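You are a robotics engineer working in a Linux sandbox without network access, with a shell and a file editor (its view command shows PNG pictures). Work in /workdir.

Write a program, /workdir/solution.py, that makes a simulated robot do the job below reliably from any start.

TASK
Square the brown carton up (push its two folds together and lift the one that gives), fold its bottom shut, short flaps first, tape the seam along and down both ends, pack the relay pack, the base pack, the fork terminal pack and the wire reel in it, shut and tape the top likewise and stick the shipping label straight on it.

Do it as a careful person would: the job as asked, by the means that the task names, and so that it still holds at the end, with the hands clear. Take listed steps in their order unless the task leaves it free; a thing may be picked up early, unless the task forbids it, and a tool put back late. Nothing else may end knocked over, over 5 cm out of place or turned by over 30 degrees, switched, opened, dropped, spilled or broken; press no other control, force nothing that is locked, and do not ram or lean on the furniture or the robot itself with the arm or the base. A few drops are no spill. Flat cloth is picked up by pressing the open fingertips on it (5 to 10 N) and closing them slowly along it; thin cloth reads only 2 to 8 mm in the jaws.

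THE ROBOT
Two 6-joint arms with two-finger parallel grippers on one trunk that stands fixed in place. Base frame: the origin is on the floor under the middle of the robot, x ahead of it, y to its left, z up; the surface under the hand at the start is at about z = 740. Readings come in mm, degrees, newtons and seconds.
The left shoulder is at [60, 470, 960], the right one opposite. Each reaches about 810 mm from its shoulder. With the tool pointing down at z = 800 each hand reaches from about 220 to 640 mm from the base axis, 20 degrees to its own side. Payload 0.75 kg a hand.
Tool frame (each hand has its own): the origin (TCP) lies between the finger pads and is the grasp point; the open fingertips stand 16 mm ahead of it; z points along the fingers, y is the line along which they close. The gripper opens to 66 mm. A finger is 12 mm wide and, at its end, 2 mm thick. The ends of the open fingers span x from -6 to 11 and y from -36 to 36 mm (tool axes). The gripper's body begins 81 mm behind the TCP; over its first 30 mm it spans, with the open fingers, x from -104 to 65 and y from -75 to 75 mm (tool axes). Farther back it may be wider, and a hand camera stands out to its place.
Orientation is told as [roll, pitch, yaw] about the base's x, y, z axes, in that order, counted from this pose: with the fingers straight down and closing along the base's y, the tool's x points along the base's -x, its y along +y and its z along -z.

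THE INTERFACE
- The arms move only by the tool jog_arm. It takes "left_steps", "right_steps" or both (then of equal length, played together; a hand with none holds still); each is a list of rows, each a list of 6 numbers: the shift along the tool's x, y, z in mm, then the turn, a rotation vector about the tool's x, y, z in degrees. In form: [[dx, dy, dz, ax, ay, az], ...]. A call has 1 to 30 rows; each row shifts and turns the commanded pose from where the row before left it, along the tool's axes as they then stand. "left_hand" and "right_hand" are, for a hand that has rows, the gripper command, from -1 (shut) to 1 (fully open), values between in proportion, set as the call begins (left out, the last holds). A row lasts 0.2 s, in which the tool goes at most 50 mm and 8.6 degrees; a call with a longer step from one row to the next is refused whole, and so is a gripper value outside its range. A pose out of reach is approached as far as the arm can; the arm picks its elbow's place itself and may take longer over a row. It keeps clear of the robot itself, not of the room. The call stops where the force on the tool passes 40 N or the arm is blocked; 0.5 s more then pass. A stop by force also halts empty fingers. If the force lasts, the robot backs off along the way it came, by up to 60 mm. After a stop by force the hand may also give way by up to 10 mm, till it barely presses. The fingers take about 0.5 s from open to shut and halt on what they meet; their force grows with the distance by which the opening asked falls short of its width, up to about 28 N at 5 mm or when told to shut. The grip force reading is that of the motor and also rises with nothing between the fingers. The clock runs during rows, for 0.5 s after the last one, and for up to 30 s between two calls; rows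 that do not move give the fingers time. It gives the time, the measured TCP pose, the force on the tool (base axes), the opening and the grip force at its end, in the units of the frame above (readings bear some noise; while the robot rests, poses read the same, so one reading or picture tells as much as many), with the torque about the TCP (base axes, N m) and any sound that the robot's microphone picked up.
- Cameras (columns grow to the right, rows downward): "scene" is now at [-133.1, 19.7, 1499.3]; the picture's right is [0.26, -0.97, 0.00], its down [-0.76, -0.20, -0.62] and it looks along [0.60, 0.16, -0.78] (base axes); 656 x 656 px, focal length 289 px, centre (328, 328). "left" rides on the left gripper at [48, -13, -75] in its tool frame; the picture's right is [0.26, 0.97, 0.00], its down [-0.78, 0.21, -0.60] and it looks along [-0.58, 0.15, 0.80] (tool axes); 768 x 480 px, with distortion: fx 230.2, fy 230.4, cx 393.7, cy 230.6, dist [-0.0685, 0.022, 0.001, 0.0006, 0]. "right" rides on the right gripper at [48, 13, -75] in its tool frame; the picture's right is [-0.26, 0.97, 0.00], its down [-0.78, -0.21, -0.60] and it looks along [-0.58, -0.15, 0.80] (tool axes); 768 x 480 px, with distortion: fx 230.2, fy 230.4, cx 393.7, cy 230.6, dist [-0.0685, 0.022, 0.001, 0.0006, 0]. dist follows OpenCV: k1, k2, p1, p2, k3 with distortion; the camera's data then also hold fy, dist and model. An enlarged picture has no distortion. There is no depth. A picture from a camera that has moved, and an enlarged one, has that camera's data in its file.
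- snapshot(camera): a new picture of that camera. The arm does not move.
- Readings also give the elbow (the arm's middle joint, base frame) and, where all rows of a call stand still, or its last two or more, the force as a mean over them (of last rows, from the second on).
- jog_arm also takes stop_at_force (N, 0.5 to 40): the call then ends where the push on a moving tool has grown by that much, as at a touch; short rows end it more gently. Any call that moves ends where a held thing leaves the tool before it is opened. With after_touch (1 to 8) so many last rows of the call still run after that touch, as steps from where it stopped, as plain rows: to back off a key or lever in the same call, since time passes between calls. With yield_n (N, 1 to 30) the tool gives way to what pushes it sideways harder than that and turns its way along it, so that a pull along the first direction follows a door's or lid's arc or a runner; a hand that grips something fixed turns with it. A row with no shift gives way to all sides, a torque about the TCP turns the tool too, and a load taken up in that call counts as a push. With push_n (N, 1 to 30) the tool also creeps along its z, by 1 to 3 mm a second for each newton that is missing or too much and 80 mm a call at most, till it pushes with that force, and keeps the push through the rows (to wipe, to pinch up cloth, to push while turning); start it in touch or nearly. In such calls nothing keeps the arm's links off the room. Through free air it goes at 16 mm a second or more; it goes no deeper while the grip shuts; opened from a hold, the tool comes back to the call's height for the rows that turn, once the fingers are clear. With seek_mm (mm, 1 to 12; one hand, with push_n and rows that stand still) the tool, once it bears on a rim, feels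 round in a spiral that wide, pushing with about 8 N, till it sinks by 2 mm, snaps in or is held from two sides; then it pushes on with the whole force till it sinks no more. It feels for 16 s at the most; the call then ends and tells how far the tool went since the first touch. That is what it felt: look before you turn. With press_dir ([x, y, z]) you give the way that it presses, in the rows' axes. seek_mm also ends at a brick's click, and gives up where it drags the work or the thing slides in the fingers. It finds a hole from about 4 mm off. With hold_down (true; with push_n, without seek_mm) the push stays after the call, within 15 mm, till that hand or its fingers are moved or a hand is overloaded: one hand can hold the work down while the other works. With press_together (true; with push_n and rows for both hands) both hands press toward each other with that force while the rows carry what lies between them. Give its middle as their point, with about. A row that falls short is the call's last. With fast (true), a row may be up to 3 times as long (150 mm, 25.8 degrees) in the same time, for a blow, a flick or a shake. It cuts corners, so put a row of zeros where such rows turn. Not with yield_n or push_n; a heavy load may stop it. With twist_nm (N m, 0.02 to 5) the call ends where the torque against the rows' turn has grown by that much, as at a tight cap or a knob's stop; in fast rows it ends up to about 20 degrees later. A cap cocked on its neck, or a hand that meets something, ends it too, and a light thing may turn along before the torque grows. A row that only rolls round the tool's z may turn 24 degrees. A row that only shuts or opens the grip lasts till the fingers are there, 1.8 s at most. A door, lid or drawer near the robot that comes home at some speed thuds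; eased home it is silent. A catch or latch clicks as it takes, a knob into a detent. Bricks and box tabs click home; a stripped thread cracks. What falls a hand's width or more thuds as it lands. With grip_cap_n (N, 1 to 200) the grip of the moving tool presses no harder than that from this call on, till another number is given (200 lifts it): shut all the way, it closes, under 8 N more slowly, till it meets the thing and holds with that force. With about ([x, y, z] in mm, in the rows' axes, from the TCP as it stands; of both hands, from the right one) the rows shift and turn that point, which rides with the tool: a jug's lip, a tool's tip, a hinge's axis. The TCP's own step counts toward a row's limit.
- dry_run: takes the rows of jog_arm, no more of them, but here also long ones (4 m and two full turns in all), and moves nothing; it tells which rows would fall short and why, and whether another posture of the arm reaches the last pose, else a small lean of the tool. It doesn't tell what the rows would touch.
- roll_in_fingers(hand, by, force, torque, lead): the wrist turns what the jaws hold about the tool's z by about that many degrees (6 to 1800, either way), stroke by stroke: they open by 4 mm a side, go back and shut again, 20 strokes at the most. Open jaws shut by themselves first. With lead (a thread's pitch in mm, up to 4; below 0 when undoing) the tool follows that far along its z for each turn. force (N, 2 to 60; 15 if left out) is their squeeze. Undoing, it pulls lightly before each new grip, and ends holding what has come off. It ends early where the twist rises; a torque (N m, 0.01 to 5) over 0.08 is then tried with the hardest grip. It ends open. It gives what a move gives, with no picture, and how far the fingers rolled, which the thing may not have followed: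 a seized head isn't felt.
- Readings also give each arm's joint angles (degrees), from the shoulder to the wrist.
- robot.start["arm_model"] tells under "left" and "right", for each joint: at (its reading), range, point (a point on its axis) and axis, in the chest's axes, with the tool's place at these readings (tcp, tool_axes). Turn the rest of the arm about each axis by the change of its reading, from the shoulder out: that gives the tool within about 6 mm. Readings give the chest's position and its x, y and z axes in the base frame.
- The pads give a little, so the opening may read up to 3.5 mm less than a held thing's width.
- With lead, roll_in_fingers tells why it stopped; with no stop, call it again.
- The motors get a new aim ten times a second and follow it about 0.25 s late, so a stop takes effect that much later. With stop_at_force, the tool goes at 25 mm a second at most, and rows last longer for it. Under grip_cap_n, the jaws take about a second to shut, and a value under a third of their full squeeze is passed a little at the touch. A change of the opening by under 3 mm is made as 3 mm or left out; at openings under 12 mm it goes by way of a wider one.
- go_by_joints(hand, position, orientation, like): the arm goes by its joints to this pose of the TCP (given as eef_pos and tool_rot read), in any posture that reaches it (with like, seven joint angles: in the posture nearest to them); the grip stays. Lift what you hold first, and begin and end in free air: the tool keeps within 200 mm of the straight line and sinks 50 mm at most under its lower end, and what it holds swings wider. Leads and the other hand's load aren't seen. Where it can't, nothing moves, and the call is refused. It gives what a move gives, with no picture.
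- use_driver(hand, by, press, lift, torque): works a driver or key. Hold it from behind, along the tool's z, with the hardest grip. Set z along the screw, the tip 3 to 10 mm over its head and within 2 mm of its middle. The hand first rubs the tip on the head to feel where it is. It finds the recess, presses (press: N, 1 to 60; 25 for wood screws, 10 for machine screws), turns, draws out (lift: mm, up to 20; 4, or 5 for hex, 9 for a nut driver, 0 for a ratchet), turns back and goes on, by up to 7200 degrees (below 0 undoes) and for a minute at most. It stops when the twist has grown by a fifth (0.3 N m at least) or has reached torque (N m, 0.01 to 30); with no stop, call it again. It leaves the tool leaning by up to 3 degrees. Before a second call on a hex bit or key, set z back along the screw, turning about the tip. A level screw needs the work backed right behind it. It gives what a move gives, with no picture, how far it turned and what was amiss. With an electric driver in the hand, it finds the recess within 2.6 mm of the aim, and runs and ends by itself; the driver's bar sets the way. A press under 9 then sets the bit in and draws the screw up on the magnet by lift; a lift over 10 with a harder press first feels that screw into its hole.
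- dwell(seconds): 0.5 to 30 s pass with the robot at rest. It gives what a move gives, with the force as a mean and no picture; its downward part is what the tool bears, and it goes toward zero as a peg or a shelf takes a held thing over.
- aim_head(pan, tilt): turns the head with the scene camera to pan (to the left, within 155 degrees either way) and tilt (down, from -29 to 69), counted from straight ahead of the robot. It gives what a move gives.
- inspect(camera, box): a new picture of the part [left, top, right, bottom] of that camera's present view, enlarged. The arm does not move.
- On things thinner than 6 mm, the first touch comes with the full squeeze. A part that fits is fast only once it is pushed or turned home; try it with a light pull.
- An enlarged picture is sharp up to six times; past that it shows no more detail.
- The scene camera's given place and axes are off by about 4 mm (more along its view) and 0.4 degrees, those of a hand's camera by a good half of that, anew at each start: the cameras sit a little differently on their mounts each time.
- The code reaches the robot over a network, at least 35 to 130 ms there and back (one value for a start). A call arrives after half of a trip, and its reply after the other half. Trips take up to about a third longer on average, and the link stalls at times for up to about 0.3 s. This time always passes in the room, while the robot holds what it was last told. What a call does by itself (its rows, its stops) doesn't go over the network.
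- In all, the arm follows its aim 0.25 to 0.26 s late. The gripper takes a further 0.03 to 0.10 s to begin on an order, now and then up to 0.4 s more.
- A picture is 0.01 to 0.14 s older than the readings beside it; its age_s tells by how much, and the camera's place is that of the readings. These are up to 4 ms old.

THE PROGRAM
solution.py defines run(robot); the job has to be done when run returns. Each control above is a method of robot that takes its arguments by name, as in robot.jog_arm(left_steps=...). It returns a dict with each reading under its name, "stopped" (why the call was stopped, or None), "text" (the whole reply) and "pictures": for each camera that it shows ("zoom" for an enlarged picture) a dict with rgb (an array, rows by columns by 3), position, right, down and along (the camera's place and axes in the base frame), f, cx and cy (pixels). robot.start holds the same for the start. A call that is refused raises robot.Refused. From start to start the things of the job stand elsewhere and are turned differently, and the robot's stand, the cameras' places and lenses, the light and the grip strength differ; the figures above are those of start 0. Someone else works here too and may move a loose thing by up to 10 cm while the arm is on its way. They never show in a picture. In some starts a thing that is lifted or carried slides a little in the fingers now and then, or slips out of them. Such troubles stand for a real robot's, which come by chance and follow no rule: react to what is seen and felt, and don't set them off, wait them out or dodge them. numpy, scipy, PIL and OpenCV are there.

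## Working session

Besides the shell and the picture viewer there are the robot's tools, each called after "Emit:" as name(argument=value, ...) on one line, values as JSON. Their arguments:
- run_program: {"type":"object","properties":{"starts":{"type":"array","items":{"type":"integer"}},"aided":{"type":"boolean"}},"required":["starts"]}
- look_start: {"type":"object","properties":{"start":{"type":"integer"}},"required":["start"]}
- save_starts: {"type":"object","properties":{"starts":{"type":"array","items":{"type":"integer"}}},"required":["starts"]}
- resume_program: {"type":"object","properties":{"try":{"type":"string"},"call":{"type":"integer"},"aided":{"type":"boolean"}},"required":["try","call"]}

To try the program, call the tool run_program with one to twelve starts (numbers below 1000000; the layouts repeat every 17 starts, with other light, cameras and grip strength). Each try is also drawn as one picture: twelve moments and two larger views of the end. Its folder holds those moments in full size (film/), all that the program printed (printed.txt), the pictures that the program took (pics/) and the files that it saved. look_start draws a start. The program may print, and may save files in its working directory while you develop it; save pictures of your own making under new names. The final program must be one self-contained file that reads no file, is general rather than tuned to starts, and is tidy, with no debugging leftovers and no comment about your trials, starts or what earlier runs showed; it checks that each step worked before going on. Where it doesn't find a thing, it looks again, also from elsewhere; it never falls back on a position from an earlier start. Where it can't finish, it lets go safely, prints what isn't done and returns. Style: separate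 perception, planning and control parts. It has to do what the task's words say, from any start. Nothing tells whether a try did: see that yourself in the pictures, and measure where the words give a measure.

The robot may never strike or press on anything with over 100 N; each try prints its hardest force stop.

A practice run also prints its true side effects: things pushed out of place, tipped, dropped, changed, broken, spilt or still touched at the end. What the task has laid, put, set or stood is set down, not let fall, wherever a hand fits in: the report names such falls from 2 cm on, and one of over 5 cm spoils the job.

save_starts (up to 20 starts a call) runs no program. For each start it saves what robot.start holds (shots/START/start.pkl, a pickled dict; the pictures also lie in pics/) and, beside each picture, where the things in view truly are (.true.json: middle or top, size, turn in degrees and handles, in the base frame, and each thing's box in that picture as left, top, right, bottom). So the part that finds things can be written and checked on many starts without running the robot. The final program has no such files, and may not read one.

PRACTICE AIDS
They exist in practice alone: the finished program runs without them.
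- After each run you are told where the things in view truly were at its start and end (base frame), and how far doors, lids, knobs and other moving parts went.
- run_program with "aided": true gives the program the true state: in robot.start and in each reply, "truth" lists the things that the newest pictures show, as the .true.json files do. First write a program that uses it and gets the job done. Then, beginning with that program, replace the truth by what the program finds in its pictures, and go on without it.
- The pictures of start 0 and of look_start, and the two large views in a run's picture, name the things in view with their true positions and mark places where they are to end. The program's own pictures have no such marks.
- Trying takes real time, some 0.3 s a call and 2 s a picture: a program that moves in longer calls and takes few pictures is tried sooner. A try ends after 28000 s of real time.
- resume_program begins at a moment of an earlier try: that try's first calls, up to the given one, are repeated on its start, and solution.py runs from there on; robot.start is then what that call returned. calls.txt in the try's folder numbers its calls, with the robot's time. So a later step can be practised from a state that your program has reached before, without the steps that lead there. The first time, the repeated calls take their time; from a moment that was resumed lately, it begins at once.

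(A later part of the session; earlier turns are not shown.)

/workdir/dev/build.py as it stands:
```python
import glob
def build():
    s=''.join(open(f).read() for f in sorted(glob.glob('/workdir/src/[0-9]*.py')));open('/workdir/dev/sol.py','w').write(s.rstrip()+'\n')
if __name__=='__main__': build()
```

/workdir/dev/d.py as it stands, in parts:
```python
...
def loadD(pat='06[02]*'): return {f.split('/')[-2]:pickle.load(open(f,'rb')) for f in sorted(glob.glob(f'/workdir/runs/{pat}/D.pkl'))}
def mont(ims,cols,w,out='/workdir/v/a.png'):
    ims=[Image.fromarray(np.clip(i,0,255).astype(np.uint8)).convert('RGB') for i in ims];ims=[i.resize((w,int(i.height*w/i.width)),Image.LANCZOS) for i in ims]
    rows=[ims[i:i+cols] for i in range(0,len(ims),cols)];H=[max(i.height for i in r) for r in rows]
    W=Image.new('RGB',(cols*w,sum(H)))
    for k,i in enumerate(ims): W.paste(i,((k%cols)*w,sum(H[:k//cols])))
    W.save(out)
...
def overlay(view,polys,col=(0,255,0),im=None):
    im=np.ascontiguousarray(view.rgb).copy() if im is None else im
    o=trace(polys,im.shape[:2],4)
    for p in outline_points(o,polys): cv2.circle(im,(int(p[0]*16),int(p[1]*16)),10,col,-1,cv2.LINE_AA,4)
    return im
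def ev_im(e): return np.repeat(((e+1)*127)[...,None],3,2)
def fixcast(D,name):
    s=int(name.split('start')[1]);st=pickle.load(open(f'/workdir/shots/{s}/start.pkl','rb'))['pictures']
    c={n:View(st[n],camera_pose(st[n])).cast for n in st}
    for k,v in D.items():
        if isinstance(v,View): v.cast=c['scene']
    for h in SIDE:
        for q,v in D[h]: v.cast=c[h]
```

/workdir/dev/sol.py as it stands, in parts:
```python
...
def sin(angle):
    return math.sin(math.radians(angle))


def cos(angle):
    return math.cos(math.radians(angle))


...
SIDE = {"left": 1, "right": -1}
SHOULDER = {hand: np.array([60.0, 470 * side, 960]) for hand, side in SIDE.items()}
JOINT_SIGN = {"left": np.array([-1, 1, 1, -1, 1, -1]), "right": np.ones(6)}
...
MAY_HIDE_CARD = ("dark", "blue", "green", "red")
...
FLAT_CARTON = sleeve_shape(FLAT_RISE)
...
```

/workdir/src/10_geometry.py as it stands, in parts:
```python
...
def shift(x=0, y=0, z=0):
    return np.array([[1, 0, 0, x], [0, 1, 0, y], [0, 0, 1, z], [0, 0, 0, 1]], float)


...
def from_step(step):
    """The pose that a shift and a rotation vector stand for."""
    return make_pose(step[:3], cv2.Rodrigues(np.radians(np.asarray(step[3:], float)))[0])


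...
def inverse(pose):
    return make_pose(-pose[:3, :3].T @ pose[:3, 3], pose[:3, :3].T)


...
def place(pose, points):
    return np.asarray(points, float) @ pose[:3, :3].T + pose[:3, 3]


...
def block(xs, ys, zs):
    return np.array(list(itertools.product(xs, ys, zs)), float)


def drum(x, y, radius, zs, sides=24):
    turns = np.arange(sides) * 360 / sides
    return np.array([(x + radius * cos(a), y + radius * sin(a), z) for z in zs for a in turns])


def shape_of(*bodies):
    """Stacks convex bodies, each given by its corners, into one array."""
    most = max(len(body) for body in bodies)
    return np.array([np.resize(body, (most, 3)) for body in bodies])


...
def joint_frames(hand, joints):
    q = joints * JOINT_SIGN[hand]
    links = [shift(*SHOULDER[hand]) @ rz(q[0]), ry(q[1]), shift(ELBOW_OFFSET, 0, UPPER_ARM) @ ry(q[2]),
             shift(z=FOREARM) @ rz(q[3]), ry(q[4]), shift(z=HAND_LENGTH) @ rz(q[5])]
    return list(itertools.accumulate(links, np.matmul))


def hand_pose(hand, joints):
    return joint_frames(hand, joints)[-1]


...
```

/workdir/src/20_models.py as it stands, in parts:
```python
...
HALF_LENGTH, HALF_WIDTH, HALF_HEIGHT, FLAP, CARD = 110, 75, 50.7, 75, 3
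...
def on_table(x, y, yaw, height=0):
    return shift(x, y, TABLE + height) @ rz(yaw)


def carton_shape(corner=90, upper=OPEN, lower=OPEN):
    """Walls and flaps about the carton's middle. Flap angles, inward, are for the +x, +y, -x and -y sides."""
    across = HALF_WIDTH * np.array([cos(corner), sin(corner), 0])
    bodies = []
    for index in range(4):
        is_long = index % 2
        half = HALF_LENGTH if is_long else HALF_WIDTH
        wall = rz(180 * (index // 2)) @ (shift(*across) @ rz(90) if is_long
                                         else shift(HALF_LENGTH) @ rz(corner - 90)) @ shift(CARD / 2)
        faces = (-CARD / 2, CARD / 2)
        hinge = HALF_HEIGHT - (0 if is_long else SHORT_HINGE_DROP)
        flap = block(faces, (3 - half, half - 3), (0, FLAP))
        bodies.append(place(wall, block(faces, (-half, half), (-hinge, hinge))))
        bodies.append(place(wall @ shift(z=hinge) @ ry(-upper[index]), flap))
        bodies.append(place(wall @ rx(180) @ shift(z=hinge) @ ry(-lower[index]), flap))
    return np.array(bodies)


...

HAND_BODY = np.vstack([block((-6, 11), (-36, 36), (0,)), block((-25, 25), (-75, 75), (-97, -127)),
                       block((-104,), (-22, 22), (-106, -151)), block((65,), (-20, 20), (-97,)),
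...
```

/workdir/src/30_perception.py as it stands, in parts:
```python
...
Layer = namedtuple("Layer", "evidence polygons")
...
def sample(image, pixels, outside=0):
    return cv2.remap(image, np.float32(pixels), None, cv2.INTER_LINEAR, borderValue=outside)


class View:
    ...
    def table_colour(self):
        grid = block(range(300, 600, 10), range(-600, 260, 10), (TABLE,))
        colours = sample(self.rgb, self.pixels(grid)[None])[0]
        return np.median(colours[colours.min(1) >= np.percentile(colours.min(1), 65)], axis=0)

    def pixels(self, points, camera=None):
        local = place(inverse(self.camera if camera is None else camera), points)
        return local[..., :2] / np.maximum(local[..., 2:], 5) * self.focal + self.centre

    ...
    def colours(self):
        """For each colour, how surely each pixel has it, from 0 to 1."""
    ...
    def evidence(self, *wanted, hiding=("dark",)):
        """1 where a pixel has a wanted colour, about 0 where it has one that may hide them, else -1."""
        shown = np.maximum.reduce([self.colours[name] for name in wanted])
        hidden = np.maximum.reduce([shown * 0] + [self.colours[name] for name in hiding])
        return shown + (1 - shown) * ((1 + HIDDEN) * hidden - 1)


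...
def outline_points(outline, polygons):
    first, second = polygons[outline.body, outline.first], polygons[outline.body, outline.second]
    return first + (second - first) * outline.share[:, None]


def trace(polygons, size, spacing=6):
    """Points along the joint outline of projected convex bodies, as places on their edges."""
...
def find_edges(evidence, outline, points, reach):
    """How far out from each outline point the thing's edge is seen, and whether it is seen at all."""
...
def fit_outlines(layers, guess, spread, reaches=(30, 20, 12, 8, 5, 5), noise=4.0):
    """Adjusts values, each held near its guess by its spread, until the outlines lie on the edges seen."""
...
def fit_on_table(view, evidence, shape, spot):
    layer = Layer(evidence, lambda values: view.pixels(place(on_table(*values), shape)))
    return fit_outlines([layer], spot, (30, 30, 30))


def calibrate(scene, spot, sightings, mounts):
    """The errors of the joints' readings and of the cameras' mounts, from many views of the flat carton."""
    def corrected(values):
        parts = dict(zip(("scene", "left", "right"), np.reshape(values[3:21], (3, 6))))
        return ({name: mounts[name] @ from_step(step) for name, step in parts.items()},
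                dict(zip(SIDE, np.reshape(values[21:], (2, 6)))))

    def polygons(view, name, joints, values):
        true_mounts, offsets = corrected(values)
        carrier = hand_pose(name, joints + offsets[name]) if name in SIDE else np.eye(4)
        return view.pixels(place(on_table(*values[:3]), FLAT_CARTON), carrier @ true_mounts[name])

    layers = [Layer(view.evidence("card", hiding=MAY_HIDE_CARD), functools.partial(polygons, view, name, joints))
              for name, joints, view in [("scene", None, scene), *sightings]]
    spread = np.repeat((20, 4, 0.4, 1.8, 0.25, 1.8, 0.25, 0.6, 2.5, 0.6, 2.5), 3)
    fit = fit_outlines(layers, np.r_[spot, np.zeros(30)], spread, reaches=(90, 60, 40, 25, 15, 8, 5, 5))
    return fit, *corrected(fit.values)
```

View /workdir/v/a.png

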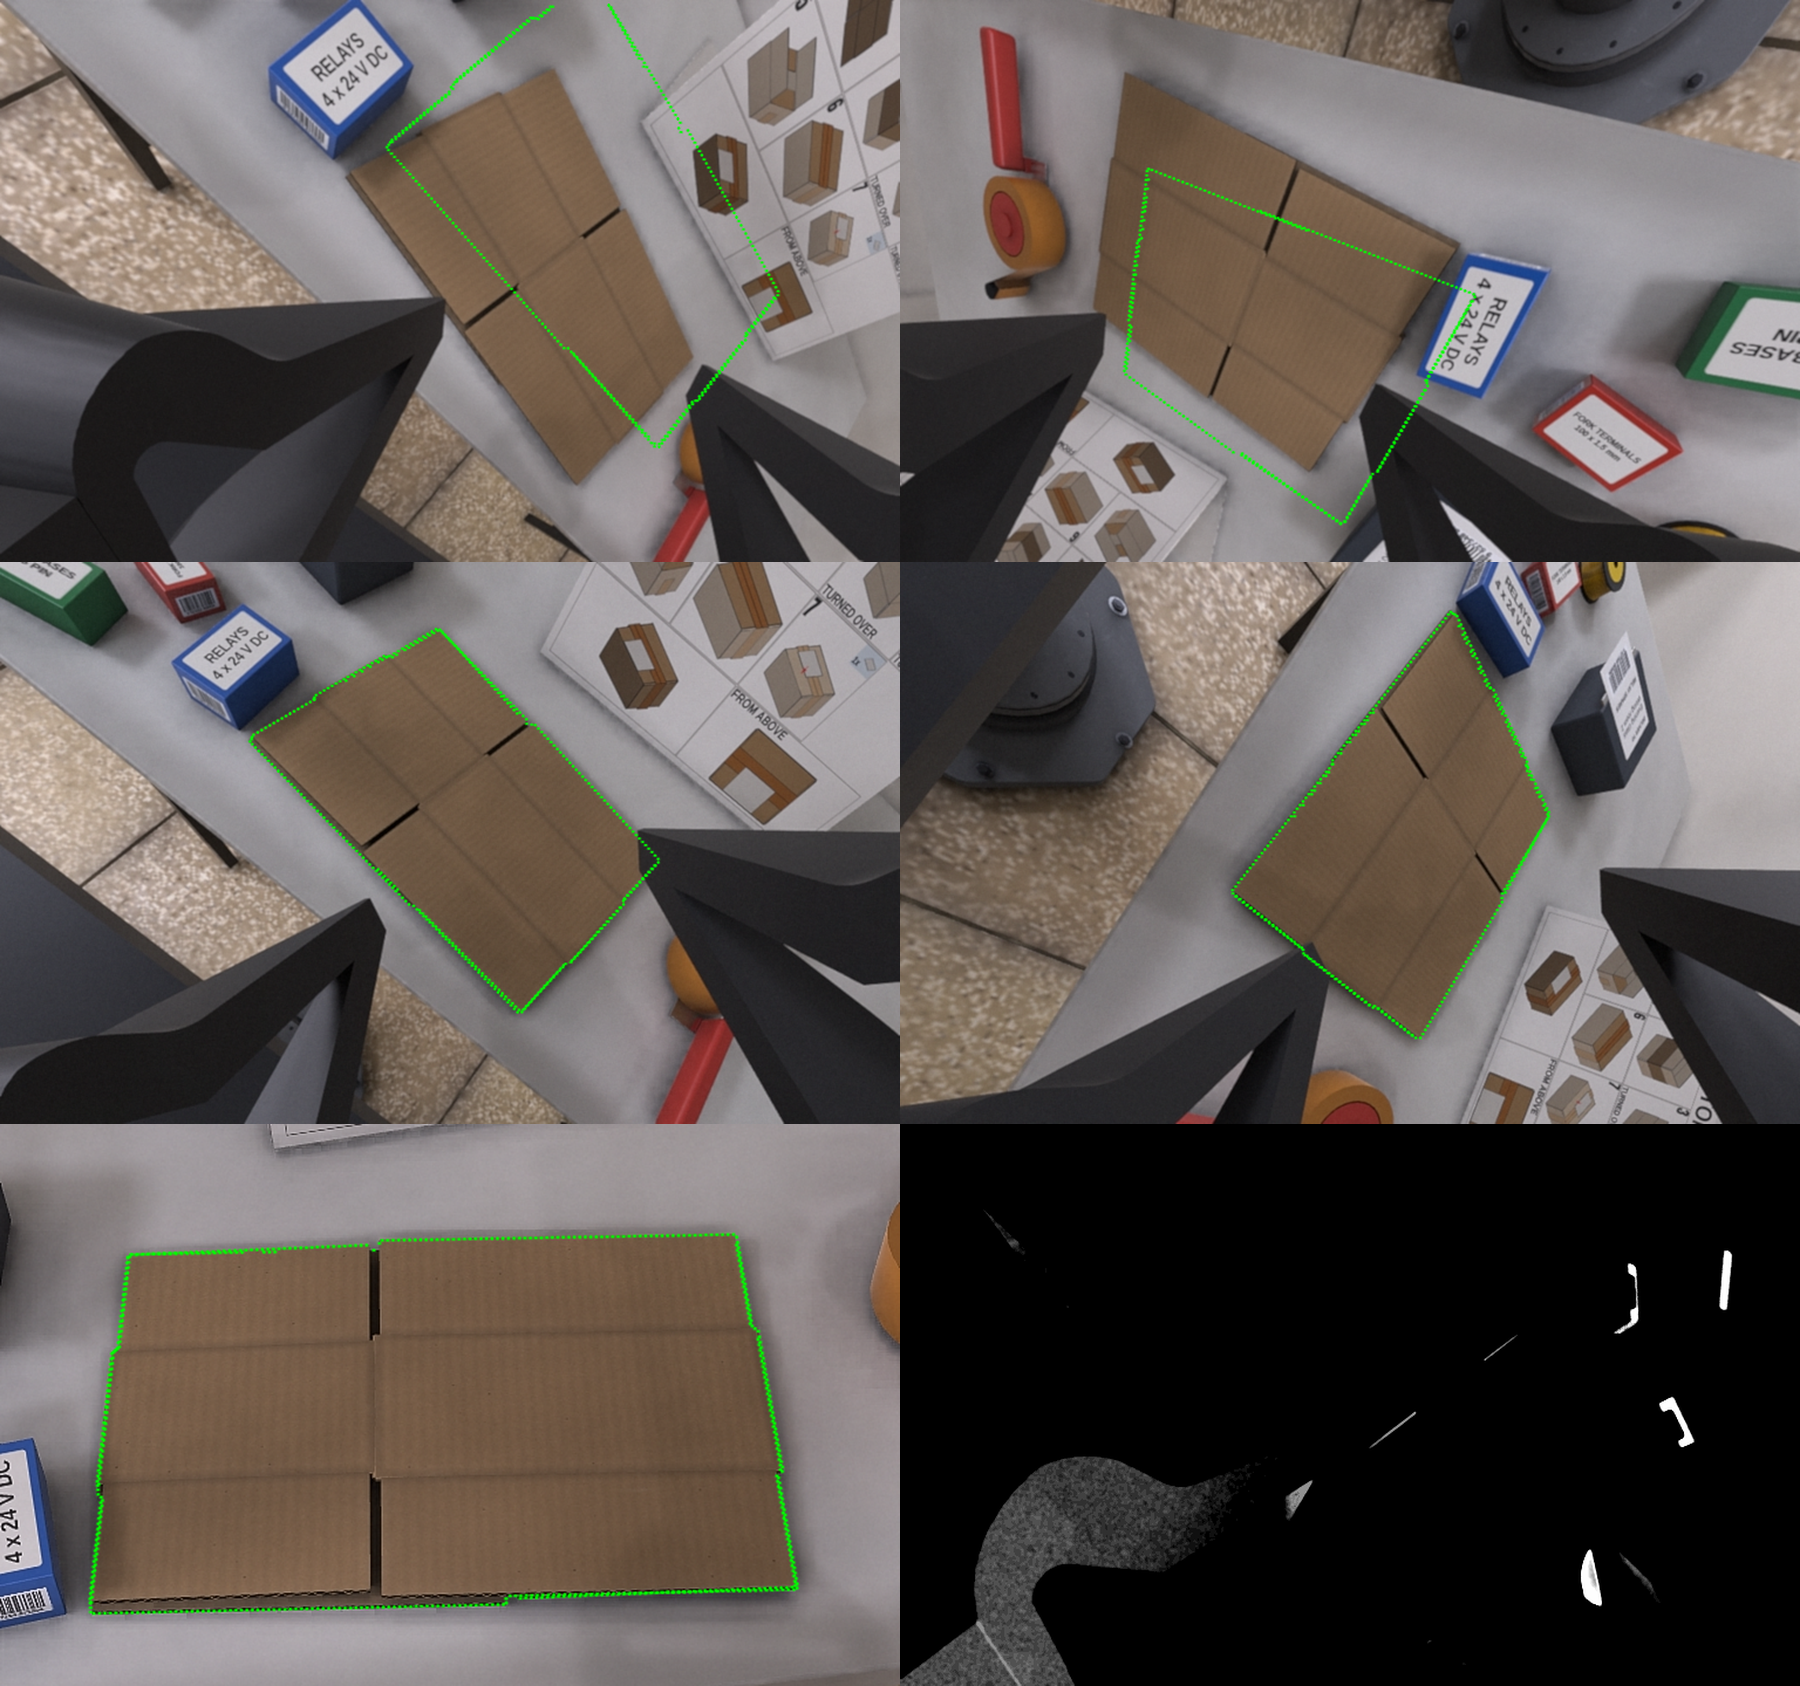

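```bash
cd /workdir && python3 - <<'E'
p='src/30_perception.py';s=open(p).read()
s=s.replace('''        colours = sample(self.rgb, self.pixels(grid)[None])[0]
        return np.median(colours[colours.min(1) >= np.percentile(colours.min(1), 65)], axis=0)''','''        colours = sample(self.rgb, self.pixels(grid)[None])[0]
        paleness = colours.min(1)
        return np.median(colours[paleness >= np.percentile(paleness[paleness > 0], 70)], axis=0)''')
open(p,'w').write(s)
p='dev/d.py';s=open(p).read()
a=s.index('def fixcast')
s=s[:a]+'''def fixcast(D,name=None):
    c=D['wide'].table_colour()
    for k,v in D.items():
        if isinstance(v,View): v.cast=c
    for h in SIDE:
        c=np.median([v.table_colour() for q,v in D[h]],0)
        for q,v in D[h]: v.cast=c
'''
open(p,'w').write(s)
E
cd dev && python3 - <<'E'
from d import *
np.set_printoptions(precision=1)
DD=loadD()
for n,D in DD.items():
    fixcast(D,n);t=D['truth']['brown carton']
    v=D['flat'];f=fit_on_table(v,v.evidence('card',hiding=MAY_HIDE_CARD),FLAT_CARTON,(*t['centre'][:2],t['yaw']+90))
    S=[(h,q,w) for h in SIDE for q,w in D[h]]
    fit,m,off=calibrate(v,f.values,S,D['mounts'])
    print(n,t['centre'],t['yaw']+90,f.values,fit.values[:3],np.round(fit[1:],2));print(*fit.values[3:].reshape(5,6))
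    B=place(on_table(*fit.values[:3]),FLAT_CARTON)
    if n[-1] in '28':
      for h,q,w in S:
        H=hand_pose(h,q+off[h])
        g=fit_outlines([Layer(w.evidence('card',hiding=MAY_HIDE_CARD),lambda p:w.pixels(B,H@from_step(p)@m[h]))],np.zeros(6),(10,10,10,3,3,3),(10,8,5,5),noise=1)
        c=B.mean((0,1));e=place(H@from_step(g.values)@inverse(H),c)-c
        print('  ',h[0],np.round(q),'tip',H[:3,:3]@g.values[:3],'rot',g.values[3:],'at carton',e,np.round(g[1:],2),w.table_colour())
E
```

```text
060_start10 [475.0, -16.0, 742.0] -6.0 [476.6 -10.2  -6.6] [470.1 -19.8  -6.6] [0.9 1. ]
[ 2.4 -0.1 -2.3 -0.3  0.5  0. ] [-1.6  2.3 -1.4 -0.  -0.2 -0.1] [-0.6  1.6  2.6  0.  -0.2 -0.2] [ 1.   0.3 -0.4 -1.5  0.7  0.8] [-0.5 -0.1  0.3  0.3  1.8 -2. ]
062_start0 [361.0, -85.0, 742.0] 23.0 [357.4 -82.1  22.7] [364.6 -88.5  21.7] [0.8 1. ]
[ 2.1 -3.7  4.9  0.2  0.3  0.7] [ 3.1 -0.3  2.7 -0.   0.1 -0.1] [-0.7  0.8  1.8  0.   0.   0. ] [ 1.3  0.4 -0.6 -1.1 -3.4  4.3] [-1.5 -0.2  0.4  2.5 -0.  -0.8]
062_start2 [450.0, -225.0, 742.0] 0.0 [ 448.8 -225.7   -0.5] [ 453.1 -230.4   -0.6] [0.9 1. ]
[ 2.  -5.7  6.2 -0.1  0.2  0.1] [ 1.4 -1.1  1.6  0.2  0.2  0.1] [ 0.6 -1.3  1.3  0.1 -0.2 -0.2] [ 2.   0.7 -0.5 -2.8 -4.6  2.9] [-0.4 -0.   0.1 -0.7 -0.2 -2.8]
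   l [64. 14. 76.  8. 56. 36.] tip [-1.  -1.7 -0.7] rot [-0.1 -0.   0.1] at carton [-0.4 -1.2 -0.9] [0.8 1. ] [162. 152. 149.]
   l [  34.   27.   53. -150.  -85.  125.] tip [-2.3 -1.9 -2.1] rot [0.1 0.1 0.1] at carton [-3.4 -1.6 -2.6] [0.9 0.9] [166.  154.  153.5]
   l [  47.   26.   65. -146.  -62. -142.] tip [-0.5 -0.7  0.3] rot [-0.2 -0.1 -0.1] at carton [ 0.4  0.7 -0.8] [0.8 1. ] [145.5 132.  123. ]
   l [ 46.  -3. 132. -91. -29. 127.] tip [-0.5  1.5 -0.8] rot [-0.1 -0.3  0.3] at carton [1.7 1.7 1.2] [0.9 0.9] [148. 138. 134.]
   l [  76.   -6.  132.   95.  -24. -158.] tip [-4.4 -1.1 -0.2] rot [-0.3  0.5  0.1] at carton [-0.4  0.7  0.4] [0.9 0.9] [159. 150. 147.]
   l [ 78.  23.  62. 156. -72. 154.] tip [-1.6 -4.3 -0.1] rot [-0.2  0.6 -0. ] at carton [ 1.8 -0.5 -1. ] [0.9 1. ] [126. 117. 115.]
   r [  85.   23.   73.  -46.  105. -144.] tip [-0.9 -2.5  1.3] rot [ 0.3  0.2 -0. ] at carton [-0.6 -0.4 -0.1] [0.9 1. ] [150. 134. 126.]
   r [ 80.  25.  85. -38.  91. 156.] tip [1.3 1.5 0.5] rot [ 0.3 -0.1  0. ] at carton [-0.   0.4  0.4] [0.9 1. ] [164. 145. 136.]
   r [  46.  -22.  123.  -28.   60. -122.] tip [-1.2 -2.4 -0.8] rot [0.3 0.3 0.1] at carton [ 0.1 -0.7 -0.3] [0.8 1. ] [155. 139. 131.]
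   r [22. -4. 97.  6. 84. 20.] tip [ 0.4 -0.3 -0.4] rot [-0.1  0.1 -0.1] at carton [-0.1  0.1 -0.5] [0.8 1. ] [165.5 146.  138. ]
   r [  67.   16.  100.  148.  -86. -138.] tip [-0.2  1.5 -0.6] rot [0.3 0.  0.1] at carton [0.2 0.5 0.3] [0.8 1. ] [148.5 131.  121. ]
   r [ 61. -18. 114. 151. -85. 158.] tip [-1.7 -2.8 -1.7] rot [ 0.3 -0.3  0.1] at carton [ 0.1 -0.8 -0.7] [0.9 1. ] [137. 121. 113.]
062_start8 [481.0, -288.0, 742.0] 29.0 [ 486.7 -281.1   28.9] [ 484.9 -280.2   29. ] [0.9 1. ]
[-1.5  0.2  2.4 -0.1  0.1 -0.2] [ 0.3 -0.2 -0.7  0.  -0.  -0. ] [ 0.2 -1.1  6.7 -0.1  0.1  0. ] [ 0.3 -0.   0.2 -2.7  1.  -0.2] [-0.1  0.3 -0.6  3.  -0.5 -1.2]
   l [68. 16. 70. -5. 60. 19.] tip [ 0.6  1.5 -1. ] rot [ 0.2 -0.2 -0.1] at carton [0.4 0.1 0.2] [1. 1.] [143. 142. 135.]
   l [ 36.  16. 119. 125.  34.  88.] tip [ 2.9  1.4 -0.4] rot [-0.3 -0.2  0.1] at carton [0.6 0.6 0.2] [0.9 0.9] [149. 147. 141.]
   l [  48.   22.   72. -144.  -52. -144.] tip [-0.4 -0.5 -0.6] rot [ 0.1 -0.   0.2] at carton [-0.2 -1.  -0. ] [1. 1.] [144. 142. 135.]
   l [ 30.  17. 116. -87. -52. 143.] tip [ 0.6  1.2 -1. ] rot [0.1 0.3 0.2] at carton [-1.7  0.2 -0.5] [0.9 0.9] [138. 135. 130.]
   l [ 82.  19.  74. 139. -63. 144.] tip [1.2 1.9 0.6] rot [ 0.1 -0.3 -0.2] at carton [-0.6  0.2  0.7] [0.9 1. ] [151. 149. 142.]
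   l [  74.   19.   92.  147.  -32. -155.] tip [ 1.5  1.9 -0.9] rot [ 0.2 -0.4 -0.2] at carton [ 0.5 -0.1  0.7] [0.9 1. ] [133. 131. 125.]
   r [  85.   23.   75.  -51.  105. -147.] tip [ 2.  -0.7  3.8] rot [ 0.5 -0.1  0.1] at carton [-0.4  0.9  0.2] [1. 1.] [166. 163. 156.]
   r [ 80.  26.  84. -42.  93. 153.] tip [2.  1.3 3.2] rot [ 0.5  0.3 -0.1] at carton [-0.4  1.2  0.4] [1. 1.] [171. 168. 160.]
   r [  42.  -28.  131.  -34.   50. -155.] tip [ 2.4 -3.6  2.2] rot [ 0.7 -0.1  0.2] at carton [ 0.3 -0.7  0.6] [0.8 1. ] [174. 173. 165.]
   r [26. -6. 98. -5. 81. 24.] tip [ 1.5 -4.5  1.2] rot [-0.6  0.3 -0.2] at carton [ 0.2 -1.1  0.4] [0.9 1. ] [179. 177. 169.]
   r [ 71. -19. 123. 135. -87. 142.] tip [ 1.6 -2.4  1.8] rot [-0.1 -0.7 -0.1] at carton [-0.6  0.9 -0.5] [1. 1.] [171. 168. 160.]
   r [  49.  -21.  113.  158.  -83. -159.] tip [ 0.5 -2.4  0.1] rot [-0.4 -0.1 -0.1] at carton [-0.1  0.2 -0.6] [0.9 1. ] [166. 163. 155.]
```

```bash
cd /workdir/dev && cat > cal.py <<'E'
from d import *
np.set_printoptions(precision=1)
def rms(layers,values):
    G=[]
    for e,pg in layers:
        o=trace(pg(values),e.shape);off,seen=find_edges(e,o,outline_points(o,pg(values)),6);G.append(off[seen])
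    g=np.concatenate(G);return round(float(np.mean(g)),2),round(float(np.mean(np.abs(g-np.mean(g)))),3)
def grav(h,q):
    F=joint_frames(h,q);ax=[f[:3,a] for f,a in zip(F,(2,1,1,2,1,2))];t=np.zeros(6)
    for k,p,m in((1,(20,0,200),.8),(2,(0,0,150),.7),(5,(0,0,-130),.8)):
        P=place(F[k],p)
        for j in range(k+1): t[j]+=np.cross(ax[j],P-F[j][:3,3])[2]*-9.81*m/1000
    return t*JOINT_SIGN[h]
def cal(D,extra):
    t=D['truth']['brown carton'];spec=dict(c=(20,20,20),ms=(4,4,4,.4,.4,.4))
    for h in 'lr':
        spec['m'+h]=(1.8,1.8,1.8,.25,.25,.25);spec['q'+h]=(.6,.6,.6,2.5,2.5,2.5)
        if 'b' in extra: spec['b'+h]=(5,5,5,1e-3,1e-3,1e-3)
        if 'B' in extra: spec['b'+h]=(5,5,5,.5,.5,1e-3)
        if 'g' in extra: spec['g'+h]=(1e-3,.2,.3,1,1,1e-3)
        if 's' in extra: spec['s'+h]=(1,)*6
        if 'f' in extra: spec['f'+h]=(1,)
        if 't' in extra: spec['m'+h]=(5,5,5,2,2,.25)
    if 'k' in extra: spec['k']=(1,1,3)
    idx={};n=0
    for k,v in spec.items(): idx[k]=slice(n,n+len(v));n+=len(v)
    def pg(view,name,q,x):
        P={k:x[i] for k,i in idx.items()};h=name[0];C=D['mounts'][name]@from_step(P['m'+h])
        if q is not None:
            C=hand_pose(name,q+P['q'+h]+(P['g'+h]*grav(name,q) if 'g'+h in P else 0)+P.get('s'+h,0)*q/100)@C
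            if 'b'+h in P: C=shift(*SHOULDER[name])@from_step(P['b'+h])@shift(*-SHOULDER[name])@C
        S=FLAT_CARTON
        if 'k' in P: S=(S+(0,75,0))*(1+P['k'][0]/125,1+P['k'][1]/185,1)+(0,-75,P['k'][2])
        u=view.pixels(place(on_table(*P['c']),S),C)
        return (u-view.centre)*(1+P['f'+h]/100)+view.centre if 'f'+h in P else u
    L=[Layer(v.evidence('card',hiding=MAY_HIDE_CARD),functools.partial(pg,v,nm,q)) for nm,q,v in [('scene',None,D['flat'])]+[(h,q,w) for h in SIDE for q,w in D[h]]]
    g=np.zeros(n);g[:3]=*t['centre'][:2],t['yaw']+90
    f=fit_outlines(L,g,np.concatenate(list(spec.values())),(90,60,40,25,15,8,5,5),noise=3)
    print(f'{extra:5}',rms(L,f.values),*[f'{k}{(f.values-g)[i][:3 if k[0]=="m" and "t" not in extra or k[0]=="b" and "B" not in extra else 6]}'.replace('  ',' ') for k,i in idx.items()])
if __name__=='__main__':
  for n,D in loadD().items():
    fixcast(D);print(n)
    for e in sys.argv[1:]: cal(D,e)
E
python3 cal.py - k kb kbg kbs kbf | cut -c1-330
```

```text
060_start10
-     (-0.02, 0.772) c[-4.8 -3.7 -0.6] ms[ 2.3 -0.8 -2.4] ml[-1.6 2.6 -1.5] ql[ 1.  0.3 -0.4 -1.5 0.7 0.8] mr[-0.3 1.7 3. ] qr[-0.5 -0.1 0.3 0.3 1.8 -2. ]
k     (-0.01, 0.757) c[-5.8 -3.6 -0.6] ms[ 2.2 -2.9 -2.1] ml[-1.3 2.4 -1.4] ql[ 1.  0.4 -0.4 -1.4 0.7 0.9] mr[-0.5 1.9 3. ] qr[-0.5 0.  0.3 0.3 1.8 -1.9] k[-0.6 -0. -0.5]
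kb    (-0.01, 0.748) c[-5.2 -0.4 -0.4] ms[ 1.2 -2.5 -1.7] ml[-1.2 2.2 -1.1] ql[ 0.6 0.1 -0.3 -1.5 0.7 0.7] bl[-3.8 0.7 -2.8] mr[-0.4 2.2 2.5] qr[-0.2 0.5 0.1 0.3 1.8 -1.7] br[2.9 1.4 1.9] k[-0.4 0.1 -1.3]
kbg   (0.0, 0.742) c[-4.7 -0.3 -0.4] ms[ 1.1 -2.5 -1.5] ml[-0.9 2. -0.8] ql[ 0.6 0.3 -0.2 -1.5 0.7 0.6] bl[-3.9 1.2 -2. ] gl[ 0. -0. -0. -0. -0.1 0. ] mr[-0.3 2.3 2.6] qr[-0.1 0.4 -0.2 0.2 1.7 -1.6] br[2.7 0.7 1.1] gr[ 0.  0.  0.1 -0.3 -0.1 0. ] k[-0.4 0.1 -1.2]
kbs   (-0.01, 0.739) c[-6. -0.8 -0.5] ms[ 1.2 -2.1 -2.2] ml[-0.9 1.3 -0.3] ql[ 0.4 0. -0.5 -1.5 0.7 0.7] bl[-3.3 0.7 -1.9] sl[ 0.5 0.2 0.2 -0.  0.3 -0. ] mr[-0.  2.3 1.6] qr[-0.1 0.5 0.2 0.3 1.8 -1.5] br[3.4 1.3 1.5] sr[ 0.1 0. -0.1 -0.  0.1 0. ] k[-0.4 0.1 -1.6]
kbf   (-0.0, 0.739) c[-4.5 -0.5 -0.4] ms[ 1.3 -2.5 -2.7] ml[-1.1 2.2 -1.1] ql[ 0.6 0.1 -0.3 -1.5 0.7 0.7] bl[-3.4 0.6 -3. ] fl[-0.2] mr[-0.2 1.9 2.9] qr[-0.2 0.5 0.1 0.3 1.8 -1.8] br[3.2 1.6 1.5] fr[-0.4] k[-0.2 0.4 -1.5]
062_start0
-     (0.16, 0.851) c[ 4. -3.9 -1.3] ms[ 2.1 -4.6 5.3] ml[ 3.6 -0.6 3.4] ql[ 1.3 0.4 -0.6 -1.1 -3.4 4.3] mr[-0.7 1.  1.8] qr[-1.6 -0.3 0.4 2.5 -0. -0.9]
k     (0.13, 0.767) c[ 5. -3.1 -1.1] ms[ 3.1 -3.9 0.5] ml[3.5 1. 0.2] ql[ 1.2 0.1 -0.5 -1.2 -3.4 4.3] mr[-0.4 0.7 1.2] qr[-1.6 -0.9 0.6 2.5 -0. -1.1] k[1.4 0.7 2. ]
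kb    (0.15, 0.761) c[ 3.3 2. -0.5] ms[ 1.5 -3. -0.1] ml[3.5 1.2 1.1] ql[ 0.6 -0.2 -0.4 -1.1 -3.4 4.3] bl[-7.8 2.4 -3.5] mr[-0.2 0.9 0.6] qr[-0.7 -0.6 0.5 2.6 -0. -0.8] br[ 4.3 0.3 -0.4] k[1.2 0.9 0.4]
kbg   (0.13, 0.729) c[ 4.4 2.6 -0.5] ms[ 1.3 -3.4 -0.5] ml[2.9 1.5 0.8] ql[ 0.6 -0. -0.1 -1.2 -3.4 4.2] bl[-7.6 3.3 -3. ] gl[ 0. -0. -0.1 -0.2 0.  0. ] mr[-0.2 1.9 0. ] qr[-0.6 -0.5 0.7 2.5 -0. -0.7] br[ 3.9 -1. -2.8] gr[ 0. -0. -0.1 -0.8 0.1 0. ] k[1.4 1. 0.8]
kbs   (0.11, 0.72) c[ 2.7 2.9 -0.5] ms[ 1.5 -3.  0.6] ml[3.4 1.8 0.8] ql[ 0.7 -0.2 0.1 -1.2 -3.4 4.3] bl[-7.6 2.1 -3.4] sl[-0.1 -0.1 -0.3 -0. -0.2 0. ] mr[-0.8 1.4 1.3] qr[-0.5 -0.5 0.4 2.6 0. -0.8] br[3.6 0.6 0. ] sr[-0.4 0.1 0.2 -0. -0.2 0.1] k[1. 0.5 0.5]
kbf   (0.13, 0.755) c[ 2.7 2.1 -0.5] ms[ 1.6 -3.1 0.6] ml[3.6 1.4 0.5] ql[ 0.6 -0.2 -0.4 -1.1 -3.4 4.3] bl[-8.2 2.6 -3.3] fl[0.5] mr[-0.2 0.8 0.8] qr[-0.7 -0.6 0.5 2.6 -0. -0.8] br[ 3.9 0.3 -0.2] fr[0.2] k[1. 0.6 0.5]
062_start2
-     (0.11, 0.74) c[ 3.6 -6.1 -0.6] ms[ 2.3 -7.7 6.8] ml[ 1.5 -1.3 2.4] ql[ 2.  0.7 -0.5 -2.8 -4.6 2.8] mr[ 0.9 -1.4 1.4] qr[-0.5 -0.1 0.2 -0.7 -0.2 -2.9]
k     (0.06, 0.728) c[ 6.1 -6.6 -0.6] ms[ 1. -6.8 1.9] ml[ 1.1 -0.8 0.8] ql[ 1.9 0.6 -0.4 -2.8 -4.6 2.9] mr[ 0.7 -0.7 0.3] qr[-0.6 -0. -0. -0.8 -0.2 -3.1] k[ 1.2 1.5 -0.8]
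kb    (0.04, 0.706) c[ 4.1 -2.4 -0.1] ms[ 0.1 -4.8 1.4] ml[ 0.8 -1.1 0.9] ql[ 1.4 0.9 -0.5 -2.9 -4.6 2.9] bl[-8.2 0.3 2.9] mr[ 0.6 -0.8 -0.1] qr[-0.2 -0.2 0.1 -0.8 -0.2 -3.1] br[ 0.7 1. -1.6] k[ 1.1 1.3 -1.5]
kbg   (0.04, 0.642) c[ 2. -2.1 -0.1] ms[ 0.3 -5.1 2. ] ml[ 0.2 0.1 -0.7] ql[ 1.5 0.3 0.4 -2.9 -4.5 2.9] bl[-8.4 1.  0.2] gl[ 0.  0.1 -0.3 -1.1 -0.5 0. ] mr[ 0.9 -1.2 0.2] qr[-0. -0.3 -0.4 -0.7 -0.2 -3. ] br[ 0.1 0.7 -0.6] gr[ 0.  0.  0.2 0.1 -0.1 0. ] k[ 0.6 0.8 -0.6]
kbs   (0.06, 0.665) c[ 1.1 -0.8 -0.1] ms[-0.3 -4.6 1.4] ml[ 0.6 -0.1 -0.9] ql[ 1.1 0.2 -0.3 -2.9 -4.6 3. ] bl[-6.8 -1.6 -1.4] sl[ 0.7 0.9 0.2 -0.2 0.3 -0.1] mr[ 1.4 -0.7 0.4] qr[-0.1 -0.3 0.1 -0.7 -0.2 -2.9] br[-0.4 2.2 -1.4] sr[ 0.2 0.1 0.1 -0.  0.2 -0. ] k[0.5 0.6 0.1]
kbf   (0.03, 0.704) c[ 3.8 -2.9 -0.1] ms[ 0.4 -5.  1.7] ml[ 0.8 -1.2 0.1] ql[ 1.4 0.7 -0.4 -2.9 -4.5 2.9] bl[-8.5 1.1 2.6] fl[0.7] mr[ 0.6 -0.8 0.2] qr[-0.2 -0.2 0.1 -0.8 -0.2 -3.1] br[ 0.7 0.6 -1.5] fr[-0.1] k[ 1.  1.2 -1.3]
062_start8
-     (0.12, 0.707) c[5.3 8.3 0.2] ms[-2.6 0.4 3.6] ml[ 0.4 -0.2 -0.7] ql[ 0.2 -0.  0.1 -2.8 1. -0.1] mr[ 0. -1.9 8.3] qr[-0.  0.2 -0.6 2.9 -0.5 -1.3]
k     (0.09, 0.637) c[4. 6.4 0.1] ms[-3.2 1.2 -1.4] ml[ 0.4 0.3 -1. ] ql[ 0.4 -0.5 0.3 -2.8 1. -0. ] mr[-0.2 -0.1 4.8] qr[-0.3 -0.6 -0.2 3. -0.5 -1.6] k[0.4 0.9 4.1]
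kb    (0.1, 0.642) c[4.7 5.2 0.2] ms[-2.1 1.4 -0.3] ml[ 0.3 0.4 -0.9] ql[ 0.3 -0.4 0.3 -2.8 1.  0. ] bl[-0.1 -1. -2.2] mr[-0.1 0.1 4.3] qr[-0. -0.5 -0.2 3. -0.5 -1.5] br[ 1.4 -2.9 -2.3] k[0.4 1. 1.9]
kbg   (0.09, 0.609) c[4. 4.9 0.2] ms[-1.9 1.9 -0.9] ml[-0.1 -0.9 -0.5] ql[ 0.5 0.  0.2 -2.8 1.  0.1] bl[ 0.3 0.4 -0.5] gl[ 0. -0. -0.  0.5 0.2 0. ] mr[ 0.1 -0.2 3.4] qr[ 0.1 -0.2 -0.1 2.9 -0.4 -1.3] br[ 2.2 -4.1 -1.8] gr[ 0. -0. -0.  0.5 -0.  0. ] k[0.6 1.1 1.1]
kbs   (0.1, 0.591) c[2. 5.9 0.1] ms[-2.1 1.8 -0.1] ml[ 0.6 0.2 -0.2] ql[ 0.3 -0.2 -0.2 -2.7 1. -0. ] bl[-0.3 0. -1.5] sl[ 0.3 -1.2 0.4 0.  0.3 -0.1] mr[0.1 1.1 1.6] qr[ 0.1 -0.2 0.3 3.1 -0.4 -1.2] br[ 2. -4. -2.7] sr[-0.1 -1. -0.6 0.1 -0. -0.1] k[0.2 0.4 2.1]
kbf   (0.09, 0.632) c[4.6 6.2 0.2] ms[-1.7 0.9 0.8] ml[ 0.4 0.3 -0.6] ql[ 0.3 -0.5 0.3 -2.8 1.  0. ] bl[-0.1 -0.8 -2.2] fl[0.] mr[-0.2 0.3 2.8] qr[-0. -0.5 -0.4 2.9 -0.5 -1.4] br[-0.1 -2.3 -1.4] fr[1.2] k[0.2 0.6 2. ]
```

```bash
cd /workdir && python3 - <<'E'
p='src/20_models.py';s=open(p).read()
s=s.replace("block(faces, (-half, half), (-hinge, hinge))","block(faces, (-half - 1, half + 1), (-hinge, hinge))").replace("flap = block(faces, (3 - half, half - 3), (0, FLAP))","flap = block(faces, (2.3 - half, half - 2.3), (0, FLAP + 0.5))")
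s=s.replace("HAND_BODY =",'''Item = namedtuple("Item", "colour size is_round")
ITEMS = {"relay pack": Item("blue", (90, 50, 38), False),
         "base pack": Item("green", (82, 52, 34), False),
         "fork terminal pack": Item("red", (66, 46, 30), False),
         "wire reel": Item("yellow", (56, 56, 36), True)}


def box_shape(long, wide, high):
    return shape_of(block((-long / 2, long / 2), (-wide / 2, wide / 2), (0, high)))


def item_shape(item):
    return shape_of(drum(0, 0, item.size[0] / 2, (0, item.size[2]))) if item.is_round else box_shape(*item.size)


LABEL_LENGTH, LABEL_WIDTH, FEEDER_HEIGHT = 114, 76, 75
LABEL = box_shape(LABEL_LENGTH, LABEL_WIDTH, 0.2)
FED_LABEL = LABEL + FEEDER_HEIGHT * Z
FEEDER = box_shape(118, 120, FEEDER_HEIGHT) + 26 * X

GUN_HEIGHT = 29
GUN_HANDLE = block((-153, -34), (-28, -6), (-15, 15))
GUN_ROLL = drum(34, 7, 54, (-24, 24), 32)
GUN_HUB = drum(34, 7, 37, (25,), 32)
ROLLER, ROLLER_RADIUS = np.array([141.5, -52, 0]), 12
GUN = shape_of(GUN_HANDLE, GUN_ROLL)

HAND_BODY =''')
open(p,'w').write(s)
p='src/30_perception.py';s=open(p).read()
s=s.replace("0.6, 2.5, 0.6, 2.5), 3)","0.8, 2.5, 0.8, 2.5), 3)")
open(p,'w').write(s)
E
cd dev && python3 - <<'E'
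from d import *
np.set_printoptions(precision=1)
DD=loadD();ims=[]
def rounded(u0,u1,v,a,b,r):
    return np.array([(u,v+(a-r-e)*np.sign(cos(t))+r*cos(t),(b-r-e)*np.sign(sin(t))+r*sin(t)) for u,e in((u0,2.5),(u0+2.5,0),(u1-2.5,0),(u1,2.5)) for t in np.arange(22.5,360,45)])
for n,D in DD.items():
    fixcast(D);t=D['truth']['brown carton']
    fit,m,off=calibrate(D['flat'],(*t['centre'][:2],t['yaw']+90),[(h,q,w) for h in SIDE for q,w in D[h]],D['mounts'])
    t=D['truth']['red tape gun'];v=D['gun']
    def B(p): return place(on_table(*p[:3],29),shape_of(rounded(*p[3:8],6),drum(34,7,p[8],(-p[9],p[9]),32)))
    def Hb(p): return place(on_table(*p[:3],29),shape_of(drum(34,7,p[10],(p[11],),32)))
    def Ro(p): return place(on_table(*p[:3],29),shape_of(drum(141.5,-52,12,(26,),32)))
    g=np.r_[t['centre'][:2],t['yaw'],-153,-34,-17,11,15,54,24,37,25]
    f=fit_outlines([Layer(v.evidence('red','orange'),lambda p:v.pixels(B(p))),Layer(v.evidence('red'),lambda p:v.pixels(Hb(p)))],g,[10,10,.4]+[5]*9,noise=1)
    print(n,f.values[:3]-g[:3],f.values[3:],np.round(f[1:],2))
    if n[-2:]=='t0':
        ims+=[overlay(v,v.pixels(Ro(f.values)),im=overlay(v,v.pixels(Hb(f.values)),im=overlay(v,v.pixels(B(f.values))))),255*np.dstack([v.colours[c] for c in('red','orange','dark')])]
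        for k,c in (('wire reel','yellow'),('label feeder','white'),('base pack','green')):
            ims+=[D[k].rgb,255*np.dstack([D[k].colours[c] for c in(c,'card','dark')])]
print(t)
mont(ims,4,480)
E
```

```text
060_start10 [ 0.9 10.5  0.1] [-155.1  -25.8  -18.6   10.9   16.7   52.    25.5   37.1   23.2] [0.9 0.9]
062_start0 [ 0.1  6.3 -0.1] [-155.   -25.6  -19.    10.9   17.    52.3   25.    37.2   23.5] [0.9 1. ]
062_start2 [-1.   2.1 -0.3] [-155.2  -26.   -18.6   11.2   17.    52.3   24.8   37.4   23.7] [0.9 1. ]
062_start8 [ 8.7 10.3 -0. ] [-154.9  -25.9  -18.3   11.3   16.9   52.4   24.4   37.3   23.7] [0.8 1. ]
{'name': 'red tape gun', 'centre': [510.0, -655.0, 769.0], 'size': [307.0, 125.0, 58.0], 'yaw': 13.0, 'tilt': 0, 'foot_top_z': [740.0, 798.0], 'handles': [[423.0, -692.0, 769.0]]}
```

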